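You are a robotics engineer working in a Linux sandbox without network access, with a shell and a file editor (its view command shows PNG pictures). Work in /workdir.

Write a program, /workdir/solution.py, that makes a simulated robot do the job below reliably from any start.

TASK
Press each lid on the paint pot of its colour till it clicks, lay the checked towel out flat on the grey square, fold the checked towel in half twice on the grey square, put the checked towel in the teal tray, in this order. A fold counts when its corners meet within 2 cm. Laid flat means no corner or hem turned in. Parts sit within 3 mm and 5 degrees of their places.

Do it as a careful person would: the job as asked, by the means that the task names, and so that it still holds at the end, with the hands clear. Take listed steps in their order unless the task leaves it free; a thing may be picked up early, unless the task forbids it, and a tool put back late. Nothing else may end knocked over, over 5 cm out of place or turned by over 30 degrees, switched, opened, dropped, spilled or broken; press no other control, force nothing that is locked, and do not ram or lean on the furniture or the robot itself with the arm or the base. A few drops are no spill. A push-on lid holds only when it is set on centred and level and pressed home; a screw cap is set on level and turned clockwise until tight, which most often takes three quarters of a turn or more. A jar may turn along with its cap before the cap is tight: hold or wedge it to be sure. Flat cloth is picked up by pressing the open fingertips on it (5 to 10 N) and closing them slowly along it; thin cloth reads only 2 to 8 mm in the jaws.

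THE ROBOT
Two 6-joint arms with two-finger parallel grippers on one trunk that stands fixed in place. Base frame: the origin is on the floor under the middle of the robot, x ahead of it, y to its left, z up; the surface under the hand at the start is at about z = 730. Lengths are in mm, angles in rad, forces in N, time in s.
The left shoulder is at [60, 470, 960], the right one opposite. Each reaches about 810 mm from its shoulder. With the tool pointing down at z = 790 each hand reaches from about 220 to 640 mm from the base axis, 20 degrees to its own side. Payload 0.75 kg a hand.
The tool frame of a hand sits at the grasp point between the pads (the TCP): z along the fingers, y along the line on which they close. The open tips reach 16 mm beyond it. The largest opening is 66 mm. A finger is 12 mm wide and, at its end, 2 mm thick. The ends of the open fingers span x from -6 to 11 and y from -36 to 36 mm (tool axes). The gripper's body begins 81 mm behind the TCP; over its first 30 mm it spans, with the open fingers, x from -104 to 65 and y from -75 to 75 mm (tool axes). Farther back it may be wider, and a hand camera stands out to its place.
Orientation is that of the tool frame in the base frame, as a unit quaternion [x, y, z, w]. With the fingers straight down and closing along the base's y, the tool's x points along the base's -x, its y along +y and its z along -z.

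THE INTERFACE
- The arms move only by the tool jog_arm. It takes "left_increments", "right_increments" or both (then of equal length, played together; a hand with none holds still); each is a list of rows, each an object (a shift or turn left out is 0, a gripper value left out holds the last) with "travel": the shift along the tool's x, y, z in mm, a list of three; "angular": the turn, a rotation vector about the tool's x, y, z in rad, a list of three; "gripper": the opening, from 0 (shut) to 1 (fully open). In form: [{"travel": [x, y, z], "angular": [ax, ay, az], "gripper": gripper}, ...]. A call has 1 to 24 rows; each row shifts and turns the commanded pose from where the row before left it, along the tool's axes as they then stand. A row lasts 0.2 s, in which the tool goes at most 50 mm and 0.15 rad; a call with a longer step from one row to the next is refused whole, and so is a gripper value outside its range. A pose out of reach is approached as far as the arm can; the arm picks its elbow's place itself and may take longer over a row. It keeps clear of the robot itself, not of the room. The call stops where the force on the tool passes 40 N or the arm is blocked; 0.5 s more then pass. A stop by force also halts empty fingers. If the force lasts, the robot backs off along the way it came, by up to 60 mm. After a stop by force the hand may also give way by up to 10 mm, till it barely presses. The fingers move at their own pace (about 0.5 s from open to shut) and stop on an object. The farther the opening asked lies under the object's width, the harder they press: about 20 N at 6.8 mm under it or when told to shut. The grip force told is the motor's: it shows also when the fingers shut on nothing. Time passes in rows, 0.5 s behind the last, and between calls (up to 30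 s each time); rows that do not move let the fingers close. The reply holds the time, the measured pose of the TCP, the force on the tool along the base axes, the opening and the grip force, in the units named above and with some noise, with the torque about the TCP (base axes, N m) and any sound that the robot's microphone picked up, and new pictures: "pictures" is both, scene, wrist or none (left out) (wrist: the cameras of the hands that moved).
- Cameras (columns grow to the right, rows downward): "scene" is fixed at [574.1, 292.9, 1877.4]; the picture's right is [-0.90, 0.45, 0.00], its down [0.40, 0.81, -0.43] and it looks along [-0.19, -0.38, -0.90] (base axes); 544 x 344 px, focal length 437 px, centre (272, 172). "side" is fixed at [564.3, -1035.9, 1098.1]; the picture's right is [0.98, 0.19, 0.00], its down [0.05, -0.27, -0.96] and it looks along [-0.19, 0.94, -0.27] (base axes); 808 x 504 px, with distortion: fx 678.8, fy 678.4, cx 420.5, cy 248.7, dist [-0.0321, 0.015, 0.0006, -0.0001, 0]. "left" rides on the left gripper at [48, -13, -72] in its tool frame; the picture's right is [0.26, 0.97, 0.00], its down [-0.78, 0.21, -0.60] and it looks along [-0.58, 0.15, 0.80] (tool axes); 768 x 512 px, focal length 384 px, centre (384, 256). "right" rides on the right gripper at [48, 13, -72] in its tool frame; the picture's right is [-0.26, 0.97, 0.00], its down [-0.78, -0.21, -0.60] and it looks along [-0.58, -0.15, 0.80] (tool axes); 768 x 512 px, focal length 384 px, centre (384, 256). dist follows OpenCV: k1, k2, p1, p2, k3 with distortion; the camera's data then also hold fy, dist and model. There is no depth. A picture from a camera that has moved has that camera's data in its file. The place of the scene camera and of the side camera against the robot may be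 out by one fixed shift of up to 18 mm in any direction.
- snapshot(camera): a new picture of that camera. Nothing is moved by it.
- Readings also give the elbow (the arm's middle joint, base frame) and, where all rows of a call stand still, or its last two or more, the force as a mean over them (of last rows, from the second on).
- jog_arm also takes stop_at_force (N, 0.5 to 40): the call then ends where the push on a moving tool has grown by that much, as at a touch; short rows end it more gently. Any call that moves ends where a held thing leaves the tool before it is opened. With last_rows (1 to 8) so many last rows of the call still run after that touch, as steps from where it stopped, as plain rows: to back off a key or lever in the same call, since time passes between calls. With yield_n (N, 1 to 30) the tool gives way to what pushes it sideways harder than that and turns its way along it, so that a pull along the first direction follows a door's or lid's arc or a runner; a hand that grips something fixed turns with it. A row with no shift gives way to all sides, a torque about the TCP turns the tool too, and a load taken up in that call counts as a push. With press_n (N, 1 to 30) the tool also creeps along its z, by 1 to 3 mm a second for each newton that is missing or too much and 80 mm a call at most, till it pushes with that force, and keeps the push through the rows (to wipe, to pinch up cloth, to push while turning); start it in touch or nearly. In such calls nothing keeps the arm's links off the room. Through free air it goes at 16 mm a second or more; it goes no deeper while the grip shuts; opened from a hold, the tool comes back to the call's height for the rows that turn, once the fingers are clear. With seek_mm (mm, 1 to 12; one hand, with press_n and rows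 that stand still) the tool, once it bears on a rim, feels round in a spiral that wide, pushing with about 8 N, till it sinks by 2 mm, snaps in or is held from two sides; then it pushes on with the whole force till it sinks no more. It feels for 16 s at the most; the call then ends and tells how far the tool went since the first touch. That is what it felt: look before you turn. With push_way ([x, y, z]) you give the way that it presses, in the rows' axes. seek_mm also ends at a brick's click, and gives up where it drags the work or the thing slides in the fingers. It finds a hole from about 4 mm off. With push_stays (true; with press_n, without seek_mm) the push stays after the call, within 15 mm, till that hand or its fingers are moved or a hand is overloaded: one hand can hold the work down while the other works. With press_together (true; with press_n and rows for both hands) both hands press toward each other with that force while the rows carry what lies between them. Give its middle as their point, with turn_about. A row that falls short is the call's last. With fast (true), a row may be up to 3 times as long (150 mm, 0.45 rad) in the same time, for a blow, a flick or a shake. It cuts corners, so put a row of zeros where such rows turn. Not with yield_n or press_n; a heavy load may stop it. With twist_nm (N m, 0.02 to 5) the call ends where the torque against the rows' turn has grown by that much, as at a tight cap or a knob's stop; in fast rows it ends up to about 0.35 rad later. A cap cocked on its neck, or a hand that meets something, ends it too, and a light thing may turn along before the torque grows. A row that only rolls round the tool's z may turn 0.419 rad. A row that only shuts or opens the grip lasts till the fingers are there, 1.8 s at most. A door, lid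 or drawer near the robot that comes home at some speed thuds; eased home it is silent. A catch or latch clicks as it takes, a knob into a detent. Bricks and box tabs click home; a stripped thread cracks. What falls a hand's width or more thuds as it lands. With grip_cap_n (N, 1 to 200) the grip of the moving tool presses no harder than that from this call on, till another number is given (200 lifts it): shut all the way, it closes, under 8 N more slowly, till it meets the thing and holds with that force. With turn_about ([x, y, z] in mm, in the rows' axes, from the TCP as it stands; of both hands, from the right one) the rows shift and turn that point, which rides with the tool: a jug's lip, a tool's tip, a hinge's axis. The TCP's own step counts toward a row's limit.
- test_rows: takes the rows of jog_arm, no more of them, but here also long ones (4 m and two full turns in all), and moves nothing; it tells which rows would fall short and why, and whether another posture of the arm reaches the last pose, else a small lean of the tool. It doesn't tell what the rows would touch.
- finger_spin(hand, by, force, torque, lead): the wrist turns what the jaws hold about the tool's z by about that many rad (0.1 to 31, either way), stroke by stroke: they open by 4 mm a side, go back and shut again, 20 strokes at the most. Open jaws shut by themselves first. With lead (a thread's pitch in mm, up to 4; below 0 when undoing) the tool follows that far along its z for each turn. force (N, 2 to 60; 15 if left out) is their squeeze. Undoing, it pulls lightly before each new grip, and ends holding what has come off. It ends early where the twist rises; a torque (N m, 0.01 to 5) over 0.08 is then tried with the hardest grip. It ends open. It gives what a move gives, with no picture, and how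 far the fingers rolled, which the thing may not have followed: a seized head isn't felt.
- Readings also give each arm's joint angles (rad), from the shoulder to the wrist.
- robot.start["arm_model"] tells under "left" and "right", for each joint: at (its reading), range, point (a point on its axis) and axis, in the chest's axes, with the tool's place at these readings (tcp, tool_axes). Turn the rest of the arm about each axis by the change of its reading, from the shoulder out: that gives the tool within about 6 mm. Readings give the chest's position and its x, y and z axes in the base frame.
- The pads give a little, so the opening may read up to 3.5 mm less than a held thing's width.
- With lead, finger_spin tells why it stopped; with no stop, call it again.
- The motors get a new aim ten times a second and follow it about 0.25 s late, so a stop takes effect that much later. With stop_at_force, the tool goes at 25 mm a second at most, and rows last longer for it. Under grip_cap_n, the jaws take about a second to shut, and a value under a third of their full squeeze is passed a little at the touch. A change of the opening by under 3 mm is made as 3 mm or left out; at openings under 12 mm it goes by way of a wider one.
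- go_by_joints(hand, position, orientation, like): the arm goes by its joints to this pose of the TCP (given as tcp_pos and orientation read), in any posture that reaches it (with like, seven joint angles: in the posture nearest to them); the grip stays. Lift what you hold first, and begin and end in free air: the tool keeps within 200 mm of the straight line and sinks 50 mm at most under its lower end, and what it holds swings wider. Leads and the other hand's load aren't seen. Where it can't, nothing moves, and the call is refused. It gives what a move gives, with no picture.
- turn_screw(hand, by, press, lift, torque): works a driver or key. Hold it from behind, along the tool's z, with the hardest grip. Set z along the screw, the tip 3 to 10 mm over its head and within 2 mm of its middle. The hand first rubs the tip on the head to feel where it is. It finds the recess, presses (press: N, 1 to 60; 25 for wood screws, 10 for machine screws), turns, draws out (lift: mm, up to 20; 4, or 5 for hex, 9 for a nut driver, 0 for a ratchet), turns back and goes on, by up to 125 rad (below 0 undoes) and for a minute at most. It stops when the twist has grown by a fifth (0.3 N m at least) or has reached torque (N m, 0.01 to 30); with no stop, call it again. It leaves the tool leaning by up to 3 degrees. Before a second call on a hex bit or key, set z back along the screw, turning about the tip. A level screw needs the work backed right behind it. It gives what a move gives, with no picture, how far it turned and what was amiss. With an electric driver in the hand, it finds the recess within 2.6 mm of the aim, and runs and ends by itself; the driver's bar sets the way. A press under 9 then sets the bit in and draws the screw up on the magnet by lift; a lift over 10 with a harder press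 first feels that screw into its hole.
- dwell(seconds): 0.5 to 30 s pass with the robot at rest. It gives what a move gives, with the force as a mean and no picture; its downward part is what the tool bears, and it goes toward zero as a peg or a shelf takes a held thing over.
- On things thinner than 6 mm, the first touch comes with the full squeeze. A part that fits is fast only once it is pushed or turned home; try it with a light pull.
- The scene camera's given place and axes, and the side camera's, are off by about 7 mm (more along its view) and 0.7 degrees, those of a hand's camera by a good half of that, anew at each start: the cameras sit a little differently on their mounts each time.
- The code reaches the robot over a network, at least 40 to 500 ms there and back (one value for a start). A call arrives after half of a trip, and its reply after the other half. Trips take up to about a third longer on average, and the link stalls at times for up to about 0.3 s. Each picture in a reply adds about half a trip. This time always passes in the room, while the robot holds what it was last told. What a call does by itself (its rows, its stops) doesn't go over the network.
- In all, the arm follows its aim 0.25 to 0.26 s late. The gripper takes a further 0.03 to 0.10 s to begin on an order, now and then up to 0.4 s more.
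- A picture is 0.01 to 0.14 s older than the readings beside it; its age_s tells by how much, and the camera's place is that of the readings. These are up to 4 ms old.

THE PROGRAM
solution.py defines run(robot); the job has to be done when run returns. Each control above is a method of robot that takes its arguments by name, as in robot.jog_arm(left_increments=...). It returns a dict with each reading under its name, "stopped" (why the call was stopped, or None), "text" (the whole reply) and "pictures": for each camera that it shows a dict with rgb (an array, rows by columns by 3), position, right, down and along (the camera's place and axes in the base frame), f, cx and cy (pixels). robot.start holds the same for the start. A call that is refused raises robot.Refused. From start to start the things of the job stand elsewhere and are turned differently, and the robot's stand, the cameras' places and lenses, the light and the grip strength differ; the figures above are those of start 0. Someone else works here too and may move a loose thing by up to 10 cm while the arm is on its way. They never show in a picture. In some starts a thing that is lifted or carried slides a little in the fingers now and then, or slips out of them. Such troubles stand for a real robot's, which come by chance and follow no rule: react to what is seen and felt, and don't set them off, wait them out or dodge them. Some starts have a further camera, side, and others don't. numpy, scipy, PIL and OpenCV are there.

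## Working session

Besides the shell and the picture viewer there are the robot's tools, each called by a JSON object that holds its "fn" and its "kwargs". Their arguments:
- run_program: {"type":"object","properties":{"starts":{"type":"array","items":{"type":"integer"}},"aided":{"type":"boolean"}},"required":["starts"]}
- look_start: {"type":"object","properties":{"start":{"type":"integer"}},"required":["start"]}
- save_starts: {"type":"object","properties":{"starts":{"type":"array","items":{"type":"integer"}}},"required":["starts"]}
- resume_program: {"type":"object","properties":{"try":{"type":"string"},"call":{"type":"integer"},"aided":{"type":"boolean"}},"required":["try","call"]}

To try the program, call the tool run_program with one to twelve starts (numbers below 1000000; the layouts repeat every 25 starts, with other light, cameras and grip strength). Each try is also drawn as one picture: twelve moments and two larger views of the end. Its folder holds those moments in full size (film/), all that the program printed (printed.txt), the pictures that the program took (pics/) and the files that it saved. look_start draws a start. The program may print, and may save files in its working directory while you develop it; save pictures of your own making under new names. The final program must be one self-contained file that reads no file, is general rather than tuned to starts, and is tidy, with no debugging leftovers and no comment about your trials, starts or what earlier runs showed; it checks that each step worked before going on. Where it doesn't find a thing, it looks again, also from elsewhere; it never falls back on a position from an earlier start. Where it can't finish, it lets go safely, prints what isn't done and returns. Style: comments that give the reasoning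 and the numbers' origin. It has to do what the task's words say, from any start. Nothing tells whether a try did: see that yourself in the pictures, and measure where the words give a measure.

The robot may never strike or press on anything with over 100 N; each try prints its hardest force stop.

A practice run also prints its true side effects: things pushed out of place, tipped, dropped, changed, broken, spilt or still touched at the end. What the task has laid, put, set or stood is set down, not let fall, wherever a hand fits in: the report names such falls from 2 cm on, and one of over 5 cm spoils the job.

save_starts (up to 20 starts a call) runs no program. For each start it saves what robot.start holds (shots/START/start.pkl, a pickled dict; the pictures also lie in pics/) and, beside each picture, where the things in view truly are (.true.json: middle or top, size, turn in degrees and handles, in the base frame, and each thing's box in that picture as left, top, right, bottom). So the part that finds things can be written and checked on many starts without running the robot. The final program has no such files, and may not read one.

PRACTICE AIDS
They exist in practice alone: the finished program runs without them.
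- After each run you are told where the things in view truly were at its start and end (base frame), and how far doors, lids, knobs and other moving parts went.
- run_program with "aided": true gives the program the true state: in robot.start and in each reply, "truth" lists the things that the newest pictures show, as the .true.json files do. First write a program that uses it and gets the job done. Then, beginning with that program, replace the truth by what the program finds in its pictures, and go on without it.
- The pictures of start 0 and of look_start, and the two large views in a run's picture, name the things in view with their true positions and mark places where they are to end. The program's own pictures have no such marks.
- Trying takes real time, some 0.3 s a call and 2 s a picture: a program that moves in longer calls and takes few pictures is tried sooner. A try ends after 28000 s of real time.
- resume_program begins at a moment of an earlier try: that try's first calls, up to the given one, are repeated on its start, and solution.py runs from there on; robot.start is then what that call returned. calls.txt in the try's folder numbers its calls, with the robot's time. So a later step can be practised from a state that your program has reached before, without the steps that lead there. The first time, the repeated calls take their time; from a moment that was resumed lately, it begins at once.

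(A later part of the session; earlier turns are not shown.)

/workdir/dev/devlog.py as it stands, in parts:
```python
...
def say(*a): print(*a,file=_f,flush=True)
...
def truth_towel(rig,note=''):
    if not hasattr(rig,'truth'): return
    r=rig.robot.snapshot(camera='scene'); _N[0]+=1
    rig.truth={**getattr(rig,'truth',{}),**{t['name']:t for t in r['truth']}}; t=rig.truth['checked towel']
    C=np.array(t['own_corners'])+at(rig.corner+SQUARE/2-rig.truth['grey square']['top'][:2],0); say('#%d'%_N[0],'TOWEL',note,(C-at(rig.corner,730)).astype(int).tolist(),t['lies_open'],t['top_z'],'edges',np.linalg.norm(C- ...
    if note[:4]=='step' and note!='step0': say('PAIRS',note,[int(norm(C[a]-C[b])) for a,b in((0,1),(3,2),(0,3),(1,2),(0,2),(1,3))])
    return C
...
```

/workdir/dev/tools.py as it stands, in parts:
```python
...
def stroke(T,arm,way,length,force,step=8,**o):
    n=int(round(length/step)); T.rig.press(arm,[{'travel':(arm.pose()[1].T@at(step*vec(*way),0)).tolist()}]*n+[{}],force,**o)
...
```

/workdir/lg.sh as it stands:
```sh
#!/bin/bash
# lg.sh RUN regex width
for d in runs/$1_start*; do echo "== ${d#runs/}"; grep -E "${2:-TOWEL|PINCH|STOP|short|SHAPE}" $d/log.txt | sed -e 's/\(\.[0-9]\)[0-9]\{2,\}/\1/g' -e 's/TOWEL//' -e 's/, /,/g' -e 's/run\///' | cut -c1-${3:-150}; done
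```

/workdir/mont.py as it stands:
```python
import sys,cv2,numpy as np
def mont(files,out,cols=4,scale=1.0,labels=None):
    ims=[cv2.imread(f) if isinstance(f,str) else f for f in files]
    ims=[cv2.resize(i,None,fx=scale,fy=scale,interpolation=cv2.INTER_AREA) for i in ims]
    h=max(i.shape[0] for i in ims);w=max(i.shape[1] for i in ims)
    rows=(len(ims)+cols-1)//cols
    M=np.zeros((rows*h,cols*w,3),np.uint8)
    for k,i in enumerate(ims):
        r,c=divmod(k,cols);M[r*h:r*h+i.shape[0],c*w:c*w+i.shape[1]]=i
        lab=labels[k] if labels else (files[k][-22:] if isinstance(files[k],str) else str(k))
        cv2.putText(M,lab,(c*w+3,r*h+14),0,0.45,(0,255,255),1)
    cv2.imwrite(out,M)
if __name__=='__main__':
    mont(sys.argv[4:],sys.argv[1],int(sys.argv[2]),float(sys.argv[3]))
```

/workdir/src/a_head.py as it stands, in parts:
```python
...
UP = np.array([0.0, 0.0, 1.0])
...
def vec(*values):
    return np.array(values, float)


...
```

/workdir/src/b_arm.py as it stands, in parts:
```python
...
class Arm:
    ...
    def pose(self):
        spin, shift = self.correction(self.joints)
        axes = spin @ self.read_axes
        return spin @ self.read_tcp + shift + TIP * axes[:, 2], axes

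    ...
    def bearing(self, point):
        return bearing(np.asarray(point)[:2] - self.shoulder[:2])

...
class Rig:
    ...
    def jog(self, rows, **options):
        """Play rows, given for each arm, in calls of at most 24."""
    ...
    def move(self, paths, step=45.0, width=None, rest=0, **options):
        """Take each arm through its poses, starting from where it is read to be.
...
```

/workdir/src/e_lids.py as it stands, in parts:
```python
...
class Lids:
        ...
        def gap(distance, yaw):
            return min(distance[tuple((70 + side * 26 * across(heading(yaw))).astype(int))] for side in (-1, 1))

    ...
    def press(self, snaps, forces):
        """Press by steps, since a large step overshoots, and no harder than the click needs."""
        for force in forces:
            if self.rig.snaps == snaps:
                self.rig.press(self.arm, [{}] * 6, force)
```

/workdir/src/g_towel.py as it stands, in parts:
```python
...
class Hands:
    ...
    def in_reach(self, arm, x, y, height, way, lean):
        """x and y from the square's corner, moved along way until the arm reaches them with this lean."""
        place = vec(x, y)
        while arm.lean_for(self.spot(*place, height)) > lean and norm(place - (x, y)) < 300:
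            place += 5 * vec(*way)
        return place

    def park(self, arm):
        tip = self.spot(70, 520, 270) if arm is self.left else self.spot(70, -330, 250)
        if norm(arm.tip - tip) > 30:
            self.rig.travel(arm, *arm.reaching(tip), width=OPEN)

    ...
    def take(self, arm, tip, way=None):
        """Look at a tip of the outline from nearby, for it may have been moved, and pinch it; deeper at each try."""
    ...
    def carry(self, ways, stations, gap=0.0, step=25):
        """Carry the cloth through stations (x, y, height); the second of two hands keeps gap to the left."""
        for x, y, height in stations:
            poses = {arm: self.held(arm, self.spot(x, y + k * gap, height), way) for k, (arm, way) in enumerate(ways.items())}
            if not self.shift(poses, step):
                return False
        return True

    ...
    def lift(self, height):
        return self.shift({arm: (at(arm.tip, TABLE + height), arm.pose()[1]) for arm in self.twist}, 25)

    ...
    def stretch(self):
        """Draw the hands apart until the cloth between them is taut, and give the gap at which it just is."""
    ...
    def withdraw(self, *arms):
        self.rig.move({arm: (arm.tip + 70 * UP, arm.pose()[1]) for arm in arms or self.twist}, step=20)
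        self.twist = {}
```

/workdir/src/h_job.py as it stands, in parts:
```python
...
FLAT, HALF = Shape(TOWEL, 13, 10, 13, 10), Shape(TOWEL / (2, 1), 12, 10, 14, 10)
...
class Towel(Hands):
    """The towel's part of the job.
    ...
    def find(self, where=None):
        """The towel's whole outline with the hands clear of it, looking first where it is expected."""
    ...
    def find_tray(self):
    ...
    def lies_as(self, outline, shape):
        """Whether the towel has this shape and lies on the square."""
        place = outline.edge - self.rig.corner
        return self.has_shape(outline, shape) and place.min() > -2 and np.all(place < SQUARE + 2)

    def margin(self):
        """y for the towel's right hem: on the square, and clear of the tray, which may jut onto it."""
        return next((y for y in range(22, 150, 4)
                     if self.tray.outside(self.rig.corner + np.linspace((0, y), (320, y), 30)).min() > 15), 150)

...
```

View /workdir/tmp/m.png

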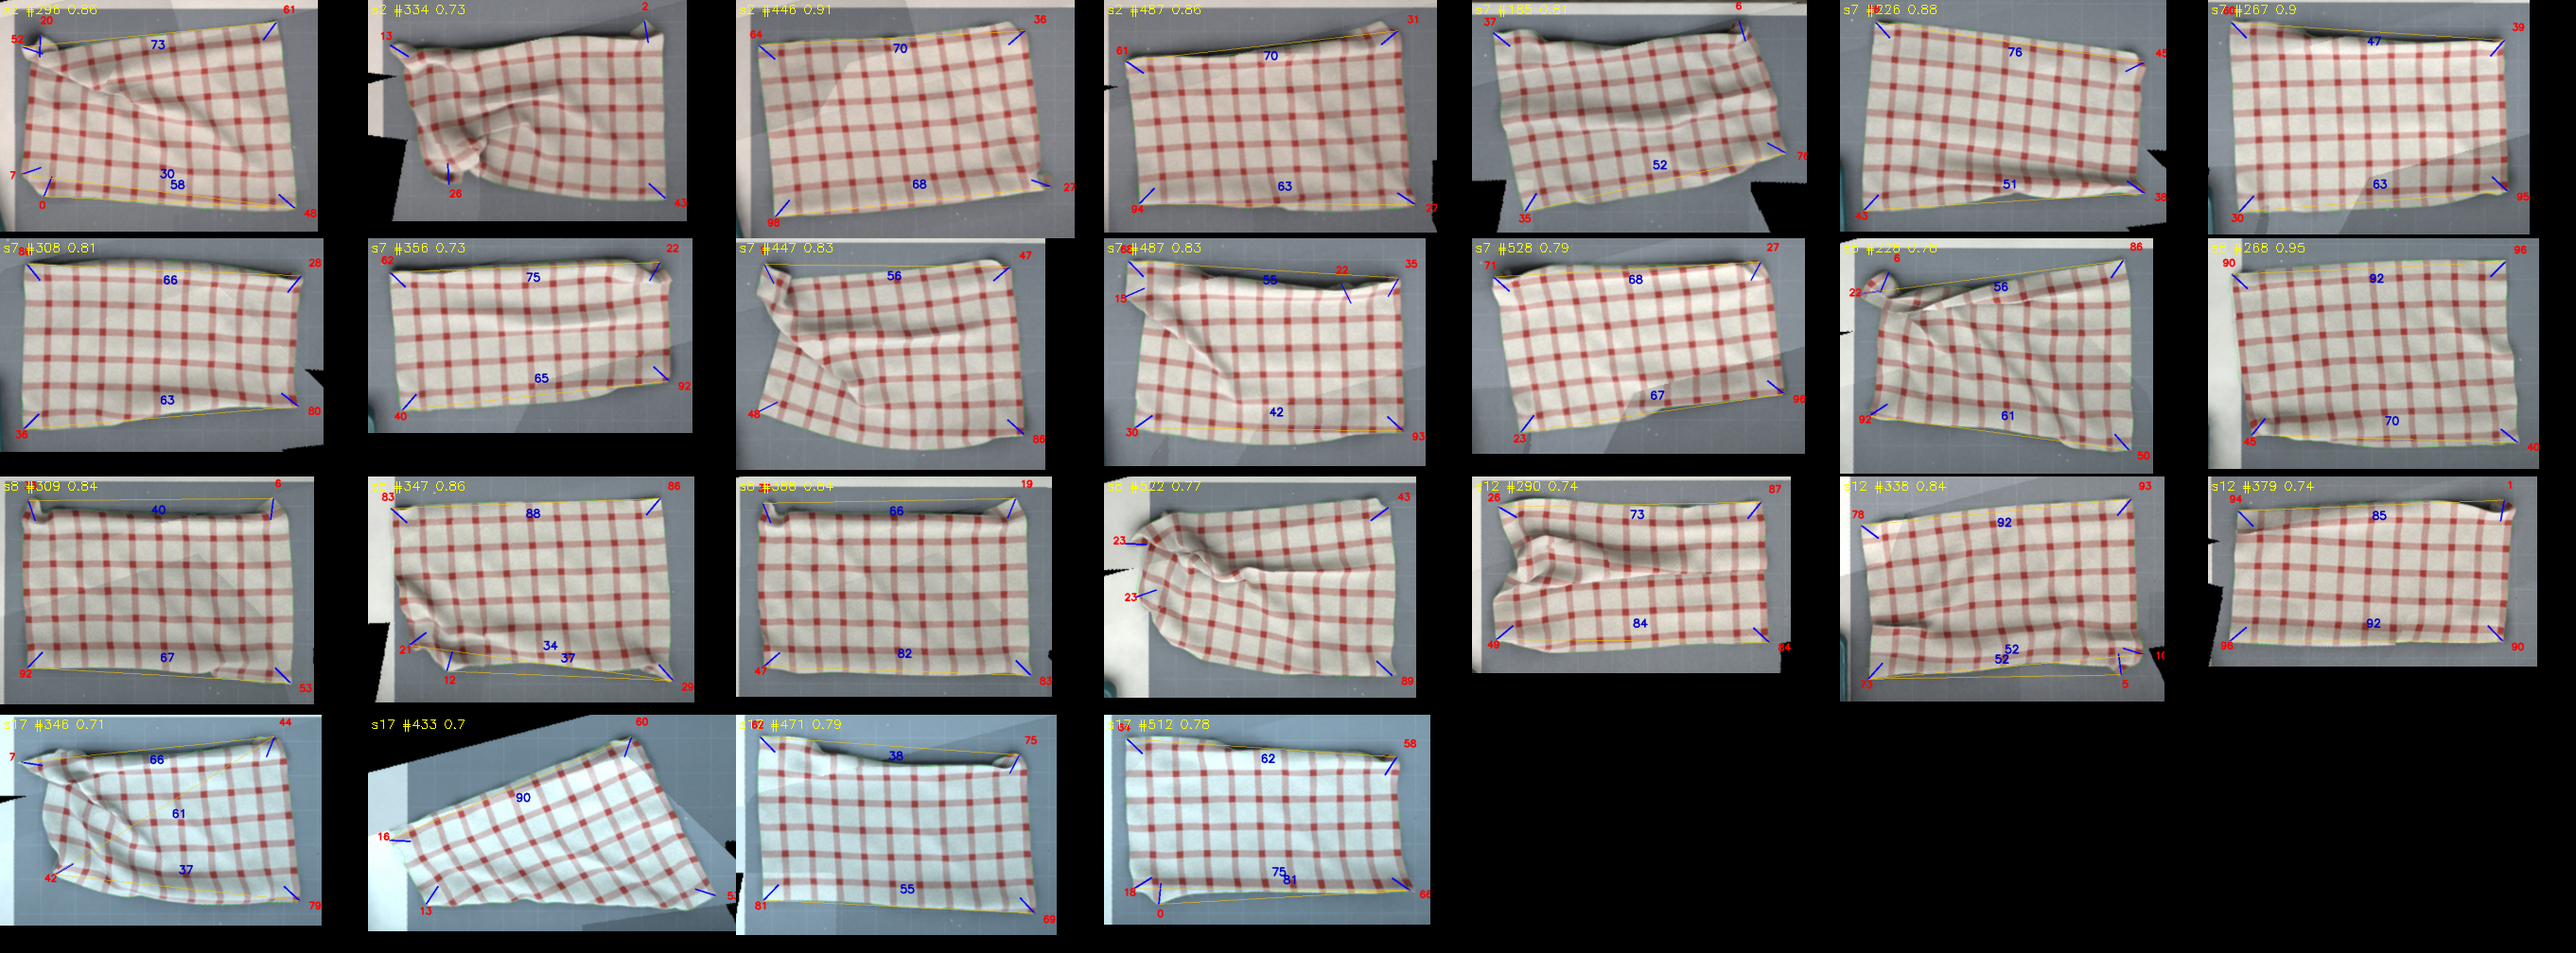

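```bash
cd /workdir; cat src/b_arm.py
```

```text
# ---------------------------------------------------------------- the arms

JOINTS = [0, 1, 3, 4, 5, 6]  # the third of the seven readings belongs to no joint
# How far off the calibration's unknowns are likely to be: six joint zeros, the
# hand camera's turn and shift on its mount, and the shift of the whole arm.
SPREAD = np.r_[np.radians([1.5, 0.5, 0.6, 3, 2.5, 3]), np.radians([0.4] * 3), [4.0] * 3, 15, 15, 1.5]
# How far each joint trails its command, measured by stepping it to and fro.
FRICTION = np.radians([0.1, 0.3, 0.38, 0.15, 0.18, 0.1])
# From shoulder to wrist the links are 606 mm long. Short of 580 the elbow keeps
# enough bend to be steered, and short of 550 enough for fine work.
STRETCH, EASY_STRETCH = 580.0, 550.0
ROLL = 160.0  # the hand turns half a turn either way from the arm's bearing; this leaves a margin


class Arm:
    """One arm's kinematics, and the errors that lie between its readings and the truth."""

    def __init__(self, name, start):
        model = start["arm_model"][name]
        chest = np.array(start["chest position"], float)
        self.name = name
        self.axis = np.array([unit(model["axis"][j]) for j in JOINTS])
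        self.point = np.array([model["point"][j] for j in JOINTS]) + chest
        self.zero = np.array([model["at"][j] for j in JOINTS])
        self.range = np.array([model["range"][j] for j in JOINTS])
        self.tcp = np.array(model["tcp"]) + chest
        self.axes = Rotation.from_matrix(model["tool_axes"]).as_matrix()
        self.shoulder = self.point[1]
        self.error = np.zeros(len(SPREAD))
        self.sightings = []
        self.lead = np.zeros(6)  # by how much each joint's command is ahead of the joint
        self.update(start)

    def update(self, reply):
        self.read_tcp = np.array(reply[self.name + "_tcp_pos"], float)
        self.read_axes = Rotation.from_quat(reply[self.name + "_orientation"]).as_matrix()
        self.joints = np.array(reply[self.name + "_joint angles"], float)[JOINTS]
        self.elbow = np.array(reply[self.name + "_elbow"], float)
        self.width = reply[self.name + "_gripper_width"]
        self.squeeze = reply[self.name + "_grip_force"]
        self.force = np.array(reply[self.name + "_ft_force"], float)

    def forward(self, joints):
        """The TCP, the tool's axes and the Jacobian at these joint angles."""
        spin, shift, axes, points = np.eye(3), np.zeros(3), [], []
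        steps = turn(self.axis * (joints - self.zero)[:, None])
        for axis, point, step in zip(self.axis, self.point, steps):
            axes.append(spin @ axis)
            points.append(spin @ point + shift)
            shift = shift + spin @ (point - step @ point)
            spin = spin @ step
        tcp = spin @ self.tcp + shift
        return tcp, spin @ self.axes, np.vstack([np.cross(axes, tcp - np.array(points)).T, np.transpose(axes)])

    def inverse(self, tcp, axes):
        """Joint angles for a pose, elbow up, or None where it is out of reach."""
        way = tcp - 200 * axes[:, 2] - self.shoulder  # the wrist lies 200 mm behind the TCP
        waist = np.arctan2(way[1], way[0])
        roll = np.radians(wrap(bearing(axes[:2, 1]) - 90 - np.degrees(waist)))
        joints = vec(waist * self.axis[0, 2], 0.4, 1.7, 0, 1.0, roll * -self.axis[0, 2])
        weight = np.repeat([1.0, 200.0], 3)
        for _ in range(40):
            here, here_axes, jacobian = self.forward(joints)
            miss = np.r_[tcp - here, rotvec(axes @ here_axes.T)] * weight
            if norm(miss) < 0.02:
                inside = np.all((joints > self.range[:, 0]) & (joints < self.range[:, 1]))
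                return joints if inside else None
            jacobian = jacobian * weight[:, None]
            step = np.linalg.solve(jacobian.T @ jacobian + 4 * np.eye(6), jacobian.T @ miss)
            joints = joints + step * min(1.0, 0.4 / np.abs(step).max())
        return None

    def correction(self, joints, error=None):
        """The turn and shift that take a read pose to the true one at these joint angles."""
        error = self.error if error is None else error
        tcp, axes, _ = self.forward(joints)
        true_tcp, true_axes, _ = self.forward(joints + error[:6])
        spin = true_axes @ axes.T
        return spin, true_tcp + error[12:] - spin @ tcp

    def pose(self):
        spin, shift = self.correction(self.joints)
        axes = spin @ self.read_axes
        return spin @ self.read_tcp + shift + TIP * axes[:, 2], axes

    @property
    def tip(self):
        return self.pose()[0]

    def as_read(self, tip, axes):
        """What TCP and axes will read when the hand truly has this pose."""
        tcp = tip - TIP * axes[:, 2]
        joints = self.inverse(tcp - self.error[12:], axes)
        spin, shift = self.correction(self.joints if joints is None else joints - self.error[:6])
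        return spin.T @ (tcp - shift), spin.T @ axes

    def with_lead(self, poses):
        """The commands for a run of read poses: each joint is led by its friction, the way it is to go."""
        commands, last = [], None
        for tcp, axes in poses:
            joints = self.inverse(tcp, axes)
            if joints is not None:
                # The shoulder's friction grows with its load, and so with the reach.
                friction = FRICTION + np.eye(6)[1] * np.radians(0.0017) * norm((tcp - self.shoulder)[:2])
                if last is not None:
                    # A very small turn takes up only part of the lead, so that it cannot overshoot by much.
                    self.lead = np.clip(self.lead + 4 * (joints - last), -friction, friction)
                last = joints
            twist = self.forward(self.joints if last is None else last)[2] @ self.lead
            commands.append((tcp + twist[:3], turn(twist[3:]) @ axes))
        return commands

    def stretch(self, tip, axes):
        return norm(tip - (200 + TIP) * axes[:, 2] - self.shoulder)

    def lean_for(self, tip, stretch=STRETCH):
        """The least lean with which the arm reaches tip."""
        needed = [self.stretch(tip, tool(self.bearing(tip), lean)) for lean in range(71)]
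        return next((lean for lean, s in enumerate(needed) if s < stretch), int(np.argmin(needed)))

    def eased(self, tcp, axes, stretch):
        """The pose leaned about the fingertips until it needs no more than this stretch: a straight elbow locks."""
        tip = tcp + TIP * axes[:, 2]
        outward = turn(at(-across(heading(self.bearing(tip))), 0) * np.radians(0.25))
        while stretch < self.stretch(tip, axes) > self.stretch(tip, outward @ axes):
            axes = outward @ axes
        return tip - TIP * axes[:, 2], axes

    def bearing(self, point):
        return bearing(np.asarray(point)[:2] - self.shoulder[:2])

    def reaching(self, tip, yaw=None):
        """A pose at tip, as upright as the reach allows and as near to yaw as the wrist's stops do."""
        towards = self.bearing(tip)
        roll = 0.0 if yaw is None else np.clip(wrap(yaw - towards), -ROLL, ROLL)
        return tip, tool(towards + roll, self.lean_for(tip), towards)

    def ends(self, start, end):
        """Two poses as position, tilt and yaw (rad), the yaw going the long way if the wrist's stop is in the short."""
        (tilt, yaw), (end_tilt, end_yaw) = tilt_and_yaw(start[1]), tilt_and_yaw(end[1])
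        change, swing = wrap(end_yaw - yaw), self.bearing(end[0]) - self.bearing(start[0])
        if abs(change - swing) > 15:
            change = wrap(end_yaw - self.bearing(end[0])) - wrap(yaw - self.bearing(start[0])) + swing
        return np.r_[start[0], tilt, np.radians(yaw)], np.r_[end[0], end_tilt, np.radians(yaw + change)]

    def camera(self, reading, error=None):
        """The hand camera's true position and axes, from the readings that came with a picture."""
        error = self.error if error is None else error
        joints, hand_axes, position, axes = reading
        spin, shift = self.correction(joints, error)
        return (spin @ (position + hand_axes @ error[9:12]) + shift,
                spin @ turn(hand_axes @ error[6:9]) @ axes)

    def hulls(self):
        """Sets of points whose convex hulls cover the fingers, the hand and the forearm."""
        tip, axes = self.pose()
        fingers = [[(x, side * (self.width / 2 + y), z - TIP) for z, xs, ys in FINGER for x in xs for y in ys]
                   for side in (-1, 1)]
        ball = 55 * np.vstack([np.eye(3), -np.eye(3)])
        forearm = np.vstack([tip - (200 + TIP) * axes[:, 2] + ball, self.elbow + ball])
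        return [tip + np.array(points) @ axes.T for points in fingers + [HULL]] + [forearm]

    def view(self, picture, other):
        """A hand camera's picture with its true pose, and its fingers and the other arm masked out."""
        view = View(picture)
        view.reading = (self.joints, self.read_axes, view.position, view.axes)
        view.position, view.axes = self.camera(view.reading)
        view.tip, view.hand_axes = self.pose()
        view.hide(self.hulls()[:2] + other.hulls())
        return view

    def calibrate(self, reading=None, position=None, axes=None):
        """Refit the errors, with one more sighting of where the camera truly was."""
        if reading is not None:
            self.sightings.append((reading, position, axes))

        def misses(scaled):
            out = [scaled]
            for reading, position, axes in self.sightings:
                model_position, model_axes = self.camera(reading, scaled * SPREAD)
                # The grid gives the camera to about 0.5 mm and 0.1 degrees.
                out += [(model_position - position) / 0.5, np.degrees(rotvec(model_axes @ axes.T)) / 0.1]
            return np.concatenate(out)

        self.error = least_squares(misses, self.error / SPREAD, loss="soft_l1", f_scale=3.0).x * SPREAD


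# The fingers widen from the tips to their roots: tool z, then the spans in x and y.
FINGER = [(17.5, (-7.5, 9), (-1.5, 4)), (-45, (-34, 36), (-1.5, 24)), (-80, (-34, 36), (-1.5, 40))]

# The hand's outermost points in tool axes, from the fingertips: the box on its
# bracket, the finger rail, the camera and the wrist.
HULL = np.array([(x, side * y, z) for side in (-1, 1) for xs, y, zs in (
    ((-110, -65), 25, (-100, -151)), ((-22, 22), 75, (-97, -127)), ((65,), 30, (-78, -104)),
    ((-35, 35), 35, (-160, -230))) for x in xs for z in zs])
# The room: the wall and its sill in x from the square's corner; the robot's own bench.
WALL, SILL, SILL_Z = 515.0, 462.0, 900.0
BENCH_X, BENCH_Z = 178.0, 832.0
OVER_ALL = 850.0  # fingertips at this height clear everything on the counter


class Rig:
    """Both arms, moved by their true poses."""

    def __init__(self, robot):
        self.robot = robot
        self.left, self.right = Arm("left", robot.start), Arm("right", robot.start)
        self.corner = None  # the grey square's near right corner
        self.scene_corner = None  # the same, as the scene camera has it
        self.snaps = 0  # how many have been heard

    def jog(self, rows, **options):
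        """Play rows, given for each arm, in calls of at most 24."""
        count = max(len(r) for r in rows.values())
        for first in range(0, count, 24):
            reply = self.robot.jog_arm(
                **{arm.name + "_increments": r[first:first + 24] for arm, r in rows.items()}, **options)
            self.left.update(reply)
            self.right.update(reply)
            self.snaps += any(line.startswith("heard") and ("snap" in line or "click" in line)
                              for line in reply["text"].splitlines())
            trace(self, rows, reply, options)
            if reply["stopped"]:
                for arm in rows:  # a stop sets the command to where the hand is
                    arm.lead = np.zeros(6)
                break
        return reply

    def move(self, paths, step=45.0, width=None, rest=0, **options):
        """Take each arm through its poses, starting from where it is read to be.

        The arms pass their n-th poses together; step is the most that a row of 0.2 s goes.
        """
        paths = {arm: path if isinstance(path, list) else [path] for arm, path in paths.items()}
        legs = [dict(zip(paths, goals)) for goals in zip(*paths.values())]
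        poses = {arm: [(arm.read_tcp, arm.read_axes)] for arm in paths}
        for leg in legs:
            self.extend(poses, {arm: arm.as_read(*goal) for arm, goal in leg.items()}, step, 0.13, STRETCH + 12)
        if len(legs) > 1 and any(arm.inverse(*pose) is None for arm in poses for pose in poses[arm]):
            # Rows are relative, so one that falls short would shift all later legs: start each afresh.
            for leg in legs:
                reply = self.move(leg, step, width, rest * (leg is legs[-1]), **options)
                if reply["stopped"]:
                    break
            return reply
        led = {arm: arm.with_lead(poses[arm]) for arm in paths}
        commands = {arm: led[arm][:1] for arm in paths}
        for goals in list(zip(*led.values()))[1:]:
            self.extend(commands, dict(zip(led, goals)), 49.9, 0.145, np.inf)  # the limits of a row
        rows = {arm: [{"travel": (axes.T @ (next_tcp - tcp)).tolist(), "angular": rotvec(axes.T @ next_axes).tolist()}
                      for (tcp, axes), (next_tcp, next_axes) in zip(path, path[1:])] + [{} for _ in range(rest)]
                for arm, path in commands.items()}
        if width is not None:
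            for arm_rows in rows.values():
                arm_rows[0]["gripper"] = width / OPEN
        return self.jog(rows, **options)

    @staticmethod
    def extend(paths, goals, step, radians, stretch):
        """Continue each arm's list of poses to its goal, all in the same number of even steps."""
        ends = {arm: arm.ends(path[-1], goals[arm]) for arm, path in paths.items()}
        count = int(max(np.ceil(max(norm((end - start)[:3]) / step, norm((end - start)[3:]) / radians, 0.5))
                        for start, end in ends.values()))
        while True:
            more = {arm: [arm.eased(x[:3], turn(at(x[3:5], 0)) @ tool(np.degrees(x[5])), stretch)
                          for x in np.linspace(start, end, count + 1)] for arm, (start, end) in ends.items()}
            if count > 200 or all(norm(rotvec(a[1].T @ b[1])) <= radians
                                  for path in more.values() for a, b in zip(path, path[1:])):
                break
            count += 1
        for arm, path in more.items():
            paths[arm] += path[1:]

    def settle(self, poses, within=2.0, degrees=1.0, tries=5, **options):
        """Joint friction leaves a hand some mm short: ask for the rest until it is there."""
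        for attempt in range(tries + 1):
            off = {}
            for arm, (tip, axes) in poses.items():
                here, here_axes = arm.pose()
                if norm(tip - here) > within or np.degrees(norm(rotvec(axes @ here_axes.T))) > degrees:
                    off[arm] = (tip, axes)
            if not off or attempt == tries:
                return not off
            self.move(off, step=20.0, **options)

    def room(self, arm, tip, axes):
        """By how many mm a pose is clear of the furniture and of the arm's own limits."""
        tcp = tip - TIP * axes[:, 2]
        joints = arm.inverse(tcp, axes)
        if joints is None:
            return -100.0
        x, _, z = (tip + HULL @ axes.T).T
        ahead = self.corner[0] + np.where(z > SILL_Z - 20, SILL, WALL) - x
        behind = np.maximum(x - BENCH_X, z - BENCH_Z) + 8  # the robot keeps off its bench by itself
        stops = np.minimum(joints - arm.range[:, 0], arm.range[:, 1] - joints)
        return min(ahead.min(), behind.min(), z.min() - 755,  # the tray's rim
                   600 - arm.stretch(tip, axes),
                   2 * np.degrees(stops.min()), np.degrees(abs(joints[4])))  # a straight wrist cannot be steered

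    def best_axes(self, arm, tip, options):
        """Of (cost, axes) options the cheapest that has room at tip and on the last 45 mm before it."""
        best, least = None, np.inf
        for cost, axes in sorted(options, key=lambda option: option[0]):
            if cost < least:
                room = min(self.room(arm, tip - back * axes[:, 2], axes) for back in (0, 45))
                cost += 6 * max(0.0, 14 - room) + 30 * max(0.0, 5 - room)
                cost += max(0.0, arm.stretch(tip, axes) - EASY_STRETCH)
                if cost < least:
                    best, least = axes, cost
        return best

    def level(self, arm, tip, yaw):
        """The most upright pose at tip with both fingertips at one height."""
        return tip, self.best_axes(arm, tip, [(abs(lean), tool(yaw, lean)) for lean in range(-45, 46, 3)])

    def press(self, arm, rows, force, **options):
        """Play rows while pushing straight down."""
        return self.jog({arm: rows}, press_n=force, push_way=(arm.pose()[1].T @ -UP).tolist(), **options)

    def travel(self, arm, tip, axes, height=OVER_ALL, **options):
        """Go to a pose over the top of things, turning the hand only well away from sill and bench."""
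        def stage(point):
            return vec(np.clip(point[0], 270, self.corner[0] + 300), point[1], max(point[2], height))

        here, here_axes = arm.pose()
        path = [(here - np.clip(height - here[2], 0, 45) * here_axes[:, 2], here_axes), (stage(here), here_axes),
                (stage(tip), axes), (tip, axes)]
        path = [pose for pose, before in zip(path, [(here, here_axes)] + path)
                if norm(pose[0] - before[0]) > 1 or pose[1] is not before[1]]
        return self.move({arm: path}, **options)

    def grip(self, arms, *widths, **options):
        return self.jog({arm: [{"gripper": w / OPEN} for w in widths] for arm in arms}, **options)

    def look(self, arm):
        """A picture from a hand at rest."""
        reply = self.jog({arm: [{}]}, pictures="wrist")
        return arm.view(reply["pictures"][arm.name], self.right if arm is self.left else self.left)

    def overview(self):
        """A picture from the scene camera, shifted to agree with the arms and with these masked out."""
        view = View(self.robot.snapshot(camera="scene")["pictures"]["scene"])
        if self.scene_corner is not None:
            view.position += at(self.corner - self.scene_corner, 0)
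            view.hide(self.left.hulls() + self.right.hulls())
        return view
```

```bash
cd /workdir; cat src/a_head.py | sed -n 1,159p; cat dev/tools.py; cat mk.py; cat dev/e39.py
```

```text
"""Lids onto the paint pots; towel laid flat, folded twice and put in the tray.

Lengths are in mm and angles in degrees unless a name says otherwise. A hand's
pose is the point between its fingertips and the tool's axes, both as they
truly are: each arm is first calibrated on the grid of the grey square.
"""
from collections import namedtuple
from functools import cached_property
from itertools import permutations

import cv2
import numpy as np
from scipy import ndimage
from scipy.optimize import least_squares
from scipy.spatial.transform import Rotation

TABLE = 730.0
UP = np.array([0.0, 0.0, 1.0])
TIP = 16.0  # the fingertips lie this far beyond the TCP
OPEN = 66.0  # the widest opening

# Sizes of the things, measured in the pictures.
SQUARE = np.array([500.0, 560.0])  # the grey square, along x and y
GRID = 50.0  # the pitch of its grid ...
GRID_START = np.array([35.0, 40.0])  # ... and its first lines, from the near right corner


class Unfinished(Exception):
    """A step cannot be completed."""


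# ---------------------------------------------------------------- geometry

def vec(*values):
    return np.array(values, float)


def at(xy, z):
    return vec(xy[0], xy[1], z)


def norm(v):
    return float(np.linalg.norm(v))


def unit(v):
    return np.asarray(v, float) / max(norm(v), 1e-9)


def across(v):
    """The plane vector v turned a quarter turn to the left."""
    return vec(-v[1], v[0])


def bearing(v):
    return float(np.degrees(np.arctan2(v[1], v[0])))


def heading(angle):
    return vec(np.cos(np.radians(angle)), np.sin(np.radians(angle)))


def wrap(value, period=360.0):
    return (value + period / 2) % period - period / 2


def turn(rotvec):
    return Rotation.from_rotvec(rotvec).as_matrix()


def rotvec(matrix):
    return Rotation.from_matrix(matrix).as_rotvec()


def tool(yaw, lean=0.0, towards=None):
    """Tool axes with the hand camera facing yaw and the tips swung out by lean.

    The tips swing towards yaw unless told otherwise, which keeps both at one height.
    """
    axis = -across(heading(yaw if towards is None else towards))
    return (turn(at(axis, 0) * np.radians(lean)) @ turn(UP * np.radians(yaw))
            @ np.diag([-1.0, 1.0, -1.0]))


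def tilt_and_yaw(axes):
    """Tool axes split into a turn about a level axis (x and y, rad) and the yaw of the upright hand."""
    axis = np.cross(-UP, axes[:, 2])
    tilt = unit(axis) * np.arctan2(norm(axis), -axes[2, 2])
    return tilt[:2], bearing(-(turn(-tilt) @ axes)[:2, 0])


def white_of(pixels):
    """The colour of white under this light: the mean of the brighter, nearly grey pixels."""
    pixels = pixels.reshape(-1, 3)
    level = pixels.mean(1)
    greyish = (np.ptp(pixels, axis=1) < 0.22 * level) & (pixels.max(1) < 252)
    if greyish.sum() < 50:
        return np.full(3, 200.0)
    pixels, level = pixels[greyish], level[greyish]
    return pixels[level >= np.percentile(level, 70)].mean(0)


class View:
    """A picture with its camera's pose."""

    def __init__(self, picture):
        self.rgb = np.asarray(picture["rgb"])
        self.f = float(picture["f"])
        self.centre = vec(picture["cx"], picture["cy"]) - 0.5  # pixel middles are whole numbers here
        self.position = np.array(picture["position"], float)
        self.axes = np.column_stack([picture["right"], picture["down"], picture["along"]]).astype(float)
        self.free = np.ones(self.rgb.shape[:2], bool)  # pixels that the robot does not hide
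        self.white = white_of(self.rgb[::4, ::4].astype(np.float32))
        self.classes = None  # what it shows of the towel, once worked out

    def project(self, points):
        local = (np.asarray(points, float) - self.position) @ self.axes
        return local[..., :2] / np.maximum(local[..., 2:], 1e-3) * self.f + self.centre

    def hide(self, hulls):
        """Mark what lies behind the convex hulls of these sets of points as not seen."""
        hidden = np.zeros(self.free.shape, np.uint8)
        for hull in hulls:
            local = (hull - self.position) @ self.axes
            edges = np.concatenate([local + (other - local) * t for other in local for t in np.linspace(0, 1, 9)])
            edges = edges[edges[:, 2] > 4]  # the part in front of the lens
            if len(edges):
                outline = edges[:, :2] / edges[:, 2:] * self.f + self.centre
                cv2.fillConvexPoly(hidden, cv2.convexHull(outline.astype(np.int32)), 1)
        self.free &= hidden == 0

    def rays(self, pixels):
        plane = (np.asarray(pixels, float) - self.centre) / self.f
        return np.concatenate([plane, np.ones_like(plane[..., :1])], -1) @ self.axes.T

    def on_plane(self, pixels, z):
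        rays = self.rays(pixels)
        return self.position[:2] + rays[..., :2] * (z - self.position[2]) / np.minimum(rays[..., 2:], -1e-3)

    def pixels(self):
        rows, cols = np.indices(self.rgb.shape[:2])
        return np.dstack([cols, rows])

    @staticmethod
    def cells(low, high, cell, z):
        """Points of the plane z between two corners, indexed [x, y]."""
        x, y = np.meshgrid(np.arange(low[0], high[0], cell), np.arange(low[1], high[1], cell), indexing="ij")
        return np.dstack([x, y, np.full_like(x, z)])

    def sample(self, image, points):
        """An image of this view's size at the pixels of points; 0 outside."""
        uv = np.clip(self.project(points), -9, 9999).astype(np.float32)
        return cv2.remap(np.asarray(image, np.float32), uv if uv.ndim == 3 else uv[None], None, cv2.INTER_LINEAR)

    def from_above(self, low, high, cell=1.0, z=TABLE):
        """The plane z between two corners, and which of its cells are seen."""
        points = self.cells(low, high, cell, z)
        return self.sample(self.rgb, points), self.sample(self.free, points) > 0.99

def touch(T,arm,xy,yaw,width,force,stays=True):
    rig=T.rig; p=T.spot(*xy); axes=rig.level(arm,p,yaw)[1]
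    rig.travel(arm,p+45*UP,axes,height=TABLE+90,width=width)
    for h,step in((15,12),(4,8)):
        if rig.move({arm:(p+h*UP,axes)},step=step,stop_at_force=16)['stopped']: break
    rig.press(arm,[{}]*4,force,push_stays=stays); return axes
def stroke(T,arm,way,length,force,step=8,**o):
    n=int(round(length/step)); T.rig.press(arm,[{'travel':(arm.pose()[1].T@at(step*vec(*way),0)).tolist()}]*n+[{}],force,**o)
def up(T,*arms,h=70): T.rig.move({a:(a.tip+h*UP,a.pose()[1]) for a in arms},step=20)
def corners(rig,note):
    C=truth_towel(rig,note); return C-at(rig.corner,730)
def pull_apart(T,pl,pr,force=4,inside=70,length=40):
    rig=T.rig; L,R=T.left,T.right; way=unit(pl-pr)
    touch(T,R,pr+inside*way,bearing(way),30,force+2); touch(T,L,pl-inside*way,bearing(-way),30,force,False)
    stroke(T,L,way,length,force,push_stays=True); stroke(T,R,-way,length,force); up(T,L,R)
def touch2(T,spots,width=30):
    rig=T.rig; P={}
    for arm,(xy,yaw) in spots.items():
        p=T.spot(*xy); axes=rig.level(arm,p,yaw)[1]; P[arm]=p,axes
        rig.travel(arm,p+45*UP,axes,height=TABLE+90,width=width)
    for h,step in((15,12),(4,8)):
        if rig.move({a:(p+h*UP,ax) for a,(p,ax) in P.items()},step=step,stop_at_force=16)['stopped']: break
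    rig.jog({a:[{}]*4 for a in P},press_n=5)
def stroke2(T,shifts,force=5,n=6):
    T.rig.jog({a:[{'travel':(a.pose()[1].T@at(vec(*s)/n,0)).tolist()}]*n+[{}] for a,s in shifts.items()},press_n=force)
def variant(n):
    import os
    for k in range(99):
        try: os.close(os.open('/workdir/tmp/var/%d'%k,os.O_CREAT|os.O_EXCL)); say('VARIANT',k); return k
        except FileExistsError: pass
        except OSError as e: k=int(np.random.default_rng().integers(n)); say('VARIANT random',k,e); return k
def gpinch(T,arm,xy,yaw,way,ask=2.0,force=8,opening=50):
    rig=T.rig; axes=touch(T,arm,xy,yaw,opening,force,False)
    rig.press(arm,[{'gripper':ask/66},{},{}],force,grip_cap_n=16)
    rig.move({arm:(arm.tip+16*UP,axes)},step=10)
    say('PINCH',arm.name,xy,arm.tip[:2]-rig.corner,arm.width,arm.squeeze); T.twist[arm]=wrap(tilt_and_yaw(axes)[1]-way)
def pairs(rig,note):
    C=corners(rig,note); say('PAIRS',note,[int(norm(C[a]-C[b])) for a,b in((0,1),(3,2),(0,3),(1,2),(0,2),(1,3))]); return C
def hands(T,P,step=15,**o):
    T.rig.move({a:[a.reaching(T.spot(*p),T.twist[a]) for p in ps] for a,ps in P.items()},step=step,**o)
def closeups(T,pts):
    for p in pts:
        axes=tool(0,0); T.view_of(T.left,T.spot(*p),230,0)
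def lpinch(T,arm,xy,axes,ask=0.0,force=8,opening=50):
    rig=T.rig; p=T.spot(*xy); rig.travel(arm,p+45*UP,axes,height=TABLE+90,width=opening)
    for h,step in((17,12),(6,8)):
        if rig.move({arm:(p+h*UP,axes)},step=step,stop_at_force=16)['stopped']: break
    rig.press(arm,[{}]*4,force); rig.press(arm,[{'gripper':ask/66},{},{}],force,grip_cap_n=16)
    rig.move({arm:(arm.tip+14*UP,axes)},step=10); T.twist[arm]=0
    say('PINCH',arm.name,xy,arm.tip[:2]-rig.corner,arm.width,arm.squeeze)
def go(T,arm,path,**o):
    for _ in range(3):
        r=T.rig.move({arm:path},**o)
        if not r['stopped']: break
        path=path[min(range(len(path)),key=lambda k:norm(path[k][0]-arm.tip)):]
def epinch(T,arm,edge,inward,yaw,depth=42,opening=52,force=10,shift=1.0):
    rig=T.rig; xy=vec(*edge)+(depth-opening/2)*inward; axes=touch(T,arm,xy,yaw,opening,force,False)
    step=(arm.pose()[1].T@at(shift*inward*opening/8,0)).tolist()
    rig.press(arm,[{'gripper':0,'travel':step}]+[{'travel':step}]*3+[{},{}],force,grip_cap_n=16)
    rig.move({arm:(arm.tip+16*UP,axes)},step=10,width=0)
    say('PINCH',arm.name,xy,arm.tip[:2]-rig.corner,arm.width,arm.squeeze); T.twist[arm]=tilt_and_yaw(axes)[1]
def side(T,arm): 
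    r=T.rig.robot.snapshot(camera='side') if 'side' in T.rig.robot.start['pictures'] else None
def rpinch(T,arm,edge,inward,yaw,depth=44,opening=54,force=10,roll=5,lean=0):
    rig=T.rig; xy=vec(*edge)+(depth-opening/2)*inward; p=T.spot(*xy)
    axes=turn(at(-across(inward),0)*np.radians(roll))@tool(yaw,lean)
    rig.travel(arm,p+45*UP,axes,height=TABLE+90,width=opening)
    for h,step in((17,12),(6,8)):
        if rig.move({arm:(p+h*UP,axes)},step=step,stop_at_force=16)['stopped']: break
    rig.press(arm,[{}]*4,force)
    step=(arm.pose()[1].T@at(inward*opening/8,0)).tolist()
    rig.press(arm,[{'gripper':0,'travel':step}]+[{'travel':step}]*3+[{},{}],force,grip_cap_n=16)
    rig.move({arm:(arm.tip+16*UP,axes)},step=10,width=0)
    say('PINCH',arm.name,xy,arm.tip[:2]-rig.corner,arm.width,arm.squeeze); T.twist[arm]=tilt_and_yaw(axes)[1]
def pose_at(T,arm,tip,yaw):
    b=arm.bearing(tip)
    return tip,T.rig.best_axes(arm,tip,[(lean+abs(k)*3,tool(yaw,lean,b+k*20)) for lean in range(0,66,5) for k in (0,-1,1,-2,2)])
def unhook(T,arm,xy,out,roll=6,force=8):
    rig=T.rig; p=T.spot(*xy); axes=turn(at(-across(out),0)*np.radians(roll))@tool(wrap(bearing(out)+90,180))
    rig.travel(arm,p+45*UP,axes,height=TABLE+50,width=0)
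    for h,step in((20,12),(10,8)):
        if rig.move({arm:(p+h*UP,axes)},step=step,stop_at_force=16)['stopped']: break
    rig.press(arm,[{}]*4,force); step=(arm.pose()[1].T@at(out*8,0)).tolist()
    rig.press(arm,[{'gripper':(k+1)/4,'travel':step} for k in range(4)]+[{},{}],force,grip_cap_n=200)
    up(T,arm,h=50)
def to_tray(T,edge,ey,roll=7,depth=46):
    rig=T.rig; R=T.right; T.park(T.left)
    rpinch(T,R,edge,ey,bearing(ey)-90,depth,56,10,roll); pairs(rig,'pinched3')
    T.lift(210); pairs(rig,'hung3')
    middle,way=T.tray; way=way*np.sign(way[1]); middle=middle-rig.corner+15*across(way); yaw=bearing(way)-90
    rig.move({R:[pose_at(T,R,T.spot(*(middle+s*way),h),yaw) for s,h in((130,215),(115,180))]},step=20,rest=2)
    rig.move({R:[pose_at(T,R,T.spot(*(middle+s*way),h),yaw) for s,h in((30,125),(-90,20))]},step=15); pairs(rig,'laid3')
    rig.grip([R],44); T.withdraw(); pairs(rig,'tray'); T.outline(R,T.tray[0],0,400,1)
def spin(T,arm,deg,force=6):
    n=int(np.ceil(abs(deg)/8)); T.rig.press(arm,[{'angular':(arm.pose()[1].T@UP*np.radians(deg/n)).tolist()}]*n,force)
import sys,glob,pickle,re
args=sys.argv[1:]; extra=''
if '--from' in args:
    i=args.index('--from'); run=args[i+1]; del args[i:i+2]
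    s=int(run.split('start')[1])%25
    d=pickle.load(open(f'/workdir/shots/{s}/start.pkl','rb'))
    st=[l for l in open(f'/workdir/runs/{run}/log.txt') if l.startswith('STATE')][0].split(' ',2)[2]
    extra=f"\nMODEL={d['arm_model']!r}\nSTATE={st}\ndef resumed(robot):\n    robot.start['arm_model']=MODEL; robot.start['chest position']=[0,0,960]\n    rig=Rig(robot); load_state(rig,STATE); save_state(rig); return rig\n"
parts=[open(p).read() for p in sorted(glob.glob('/workdir/src/*.py'))]
parts+= [open('/workdir/dev/devlog.py').read(),extra]+[open(p).read() for p in args]
s='\n'.join(parts); compile(s,'s','exec'); open('/workdir/solution.py','w').write(s)
def run(robot):
    global FOLD2
    rig=resumed(robot); T=Towel(rig); L,R=rig.left,rig.right; V=variant(3); T.find_tray(); FOLD2=[28,44,66][V]
    o=T.find((150,230)); T.lies_as(o,HALF); T.fold_across(o); T.let_go(); pairs(rig,'fold2')
    o=T.find((130,130)); T.lies_as(o,QUARTER); T.put_away(o); T.let_go(); pairs(rig,'tray')
    o=T.find(T.tray.middle-rig.corner); T.has_shape(o,STORED); say('SHAPE rim',T.tray.outside(o.edge).max())
```

```bash
cd /workdir; cat > dev/e40.py <<'EOF'
def pics(T,note):
    T.rig.jog({T.left:[{}],T.right:[{}]},pictures='wrist'); say('PICS',note,_N[0]); truth_towel(T.rig,note)
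def hem_take(T,o,near):
    hems=[h for h in o.hems() if (h[1].point[1]>h[2].point[1])==near]; _,first,second=max(hems,key=lambda h:h[0])
    left,right=(first,second) if near else (second,first); way=bearing(left.point-right.point)
    T.park(T.right); return T.take(T.left,left,way+180) and T.take(T.right,right,way)
def run(robot):
    rig=resumed(robot); T=Towel(rig); L,R=rig.left,rig.right; T.find_tray(); say(robot.start['pictures'].keys())
    o=T.find((150,230)); T.lies_as(o,FLAT)
    hem_take(T,o,True); pics(T,'pinched')
    ways={R:90,L:-90}; y=T.margin()+40
    T.lift(120); T.carry(ways,[(170,y+15,300)],min(T.gap()-10,290)); gap=T.stretch(); pics(T,'hung')
    start,end=T.in_reach(R,380,y,260,(-1,0),58)[0],70
    T.carry(ways,[(start,y,260),(start+0.42*(end-start),y,205),(end,y,42)],gap,20); pics(T,'low')
    T.carry(ways,[(end+20,y,8)],gap,10); pics(T,'down')
    for arm in (L,R):
        rig.press(arm,[{}]*3,4); rig.press(arm,T.stroke(arm,vec(15,0),[10,20,30,None])+[{}],4,push_stays=True,grip_cap_n=200)
    pics(T,'opened'); P={a:a.tip for a in (L,R)}
    rig.move({a:(a.tip+45*UP,a.pose()[1]) for a in (L,R)},step=15); pics(T,'lifted')
    T.withdraw(); o=T.find((150,230)); T.lies_as(o,FLAT)
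EOF
python3 mk.py dev/tools.py dev/e40.py --from 027_start3
```

```text
(no output)
```

{"fn": "resume_program", "kwargs": {"try": "030_start3", "call": 210, "aided": true}}

```text
start 3: the program ran to its end; ended at 510 s after 61 calls; force stops 0; side effects: none; picture: runs/071_start3/film.png
truly, at the start (base frame, mm): four-pot paint set middle [448.0, -371.0, 750.0], turned -88.0 degrees; blue paint lid middle [410.0, -449.0, 735.0], turned -44.0 degrees; yellow paint lid middle [282.0, -402.0, 735.0], turned 35.0 degrees; purple paint lid middle [263.0, -271.0, 735.0], turned -177.0 degrees; orange paint lid middle [469.0, -273.0, 735.0], turned -80.0 degrees; checked towel middle [346.0, -118.0, 747.0], its own corners [[270.0, 24.0, 749.0], [266.0, -66.0, 731.0], [480.0, -183.0, 731.0], [465.0, -134.0, 733.0]], 24% lying open; grey square top [480.0, 295.0, 730.0], turned -90.0 degrees; towel tray top [622.0, -160.0, 734.0], turned -90.0 degrees; teal tray middle [622.0, -160.0, 742.0], turned -90.0 degrees
truly, at the end (base frame, mm): four-pot paint set middle [448.0, -371.0, 750.0], turned -88.0 degrees; blue paint lid middle [410.0, -449.0, 735.0], turned -44.0 degrees; yellow paint lid middle [282.0, -402.0, 735.0], turned 35.0 degrees; purple paint lid middle [263.0, -271.0, 735.0], turned -177.0 degrees; orange paint lid middle [469.0, -273.0, 735.0], turned -80.0 degrees; checked towel middle [380.0, 239.0, 733.0], its own corners [[301.0, 48.0, 731.0], [492.0, 46.0, 731.0], [496.0, 434.0, 731.0], [301.0, 435.0, 731.0]], 74% lying open; grey square top [480.0, 295.0, 730.0], turned -90.0 degrees; towel tray top [622.0, -160.0, 734.0], turned -90.0 degrees; yellow t-shirt middle [447.0, 699.0, 782.0], its own corners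 (two of the hem, then the upper outer ends) [[544.0, 730.0, 779.0], [541.0, 666.0, 785.0], [475.0, 644.0, 780.0], [468.0, 755.0, 780.0]], the middle of its top edge [546.0, 700.0, 777.0], 27% lying open; folded yellow t-shirt middle [465.0, 693.0, 760.0], turned -89.0 degrees; folded yellow t-shirt middle [460.0, 697.0, 740.0], turned -91.0 degrees; teal tray middle [622.0, -160.0, 742.0], turned -90.0 degrees
```

```bash
cd /workdir; ./lg.sh 071 'TOWEL|PINCH|STOP|short|SHAPE|PICS|dict|TAUT'; ls runs/071_start3/pics | grep png | tr '\n' ' '
```

```text
== 071_start3
dict_keys(['left'])
SHAPE [275. 395.] off [-5.8 -5.   6.  -2.3] dent 6.7 wave 3.6 area 0.99 sq 0.93 [33.5 14.5] [314.  414.8]
PINCH left [ 65.9 375. ] twist 0 2.4 16.5
PINCH right [67.2 57.1] twist 0 2.4 14.3
PICS pinched 25
#26  pinched [[50,27,1],[279,19,1],[289,414,1],[56,408,3]] 0.89 763.0 edges [229.1 394.1 233.1 380.1]
TAUT 341 [ 7.5  8.8  8.3 11.9 17.3]
PICS hung 34
#35  hung [[152,26,275],[174,22,85],[164,410,72],[149,418,284]] 0.07 1046.0 edges [191.3 387.3 212.7 391.1]
PICS low 39
#40  low [[57,27,28],[262,30,1],[266,419,1],[57,420,28]] 0.76 790.0 edges [206.8 388.  210.7 392. ]
PICS down 42
#43  down [[66,33,1],[262,30,1],[265,419,1],[74,421,1]] 0.74 756.0 edges [196.  388.  191.  387.1]
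PICS opened 48
#49  opened [[72,32,1],[262,30,1],[266,419,1],[78,422,1]] 0.74 755.0 edges [190. 388. 188. 389.]
PICS lifted 51
#52  lifted [[71,32,1],[262,30,1],[266,419,1],[71,420,1]] 0.74 756.0 edges [191. 388. 195. 387.]
252_left.png 253_scene.png 255_left.png 257_left.png 259_left.png 261_left.png 263_left.png 272_right.png 279_left.png 279_right.png 281_scene.png 289_left.png 289_right.png 290_scene.png 294_left.png 294_right.png 295_scene.png 297_left.png 297_right.png 298_scene.png 303_left.png 303_right.png 304_scene.png 306_left.png 306_right.png 307_scene.png 311_left.png 313_left.png 315_left.png 
```

```bash
cd /workdir; P=runs/071_start3/pics; python3 mont.py tmp/m.png 4 0.62 $P/279_left.png $P/279_right.png $P/289_left.png $P/289_right.png $P/294_left.png $P/294_right.png $P/297_left.png $P/297_right.png $P/303_left.png $P/303_right.png $P/306_left.png $P/306_right.png
```

```text
(no output)
```

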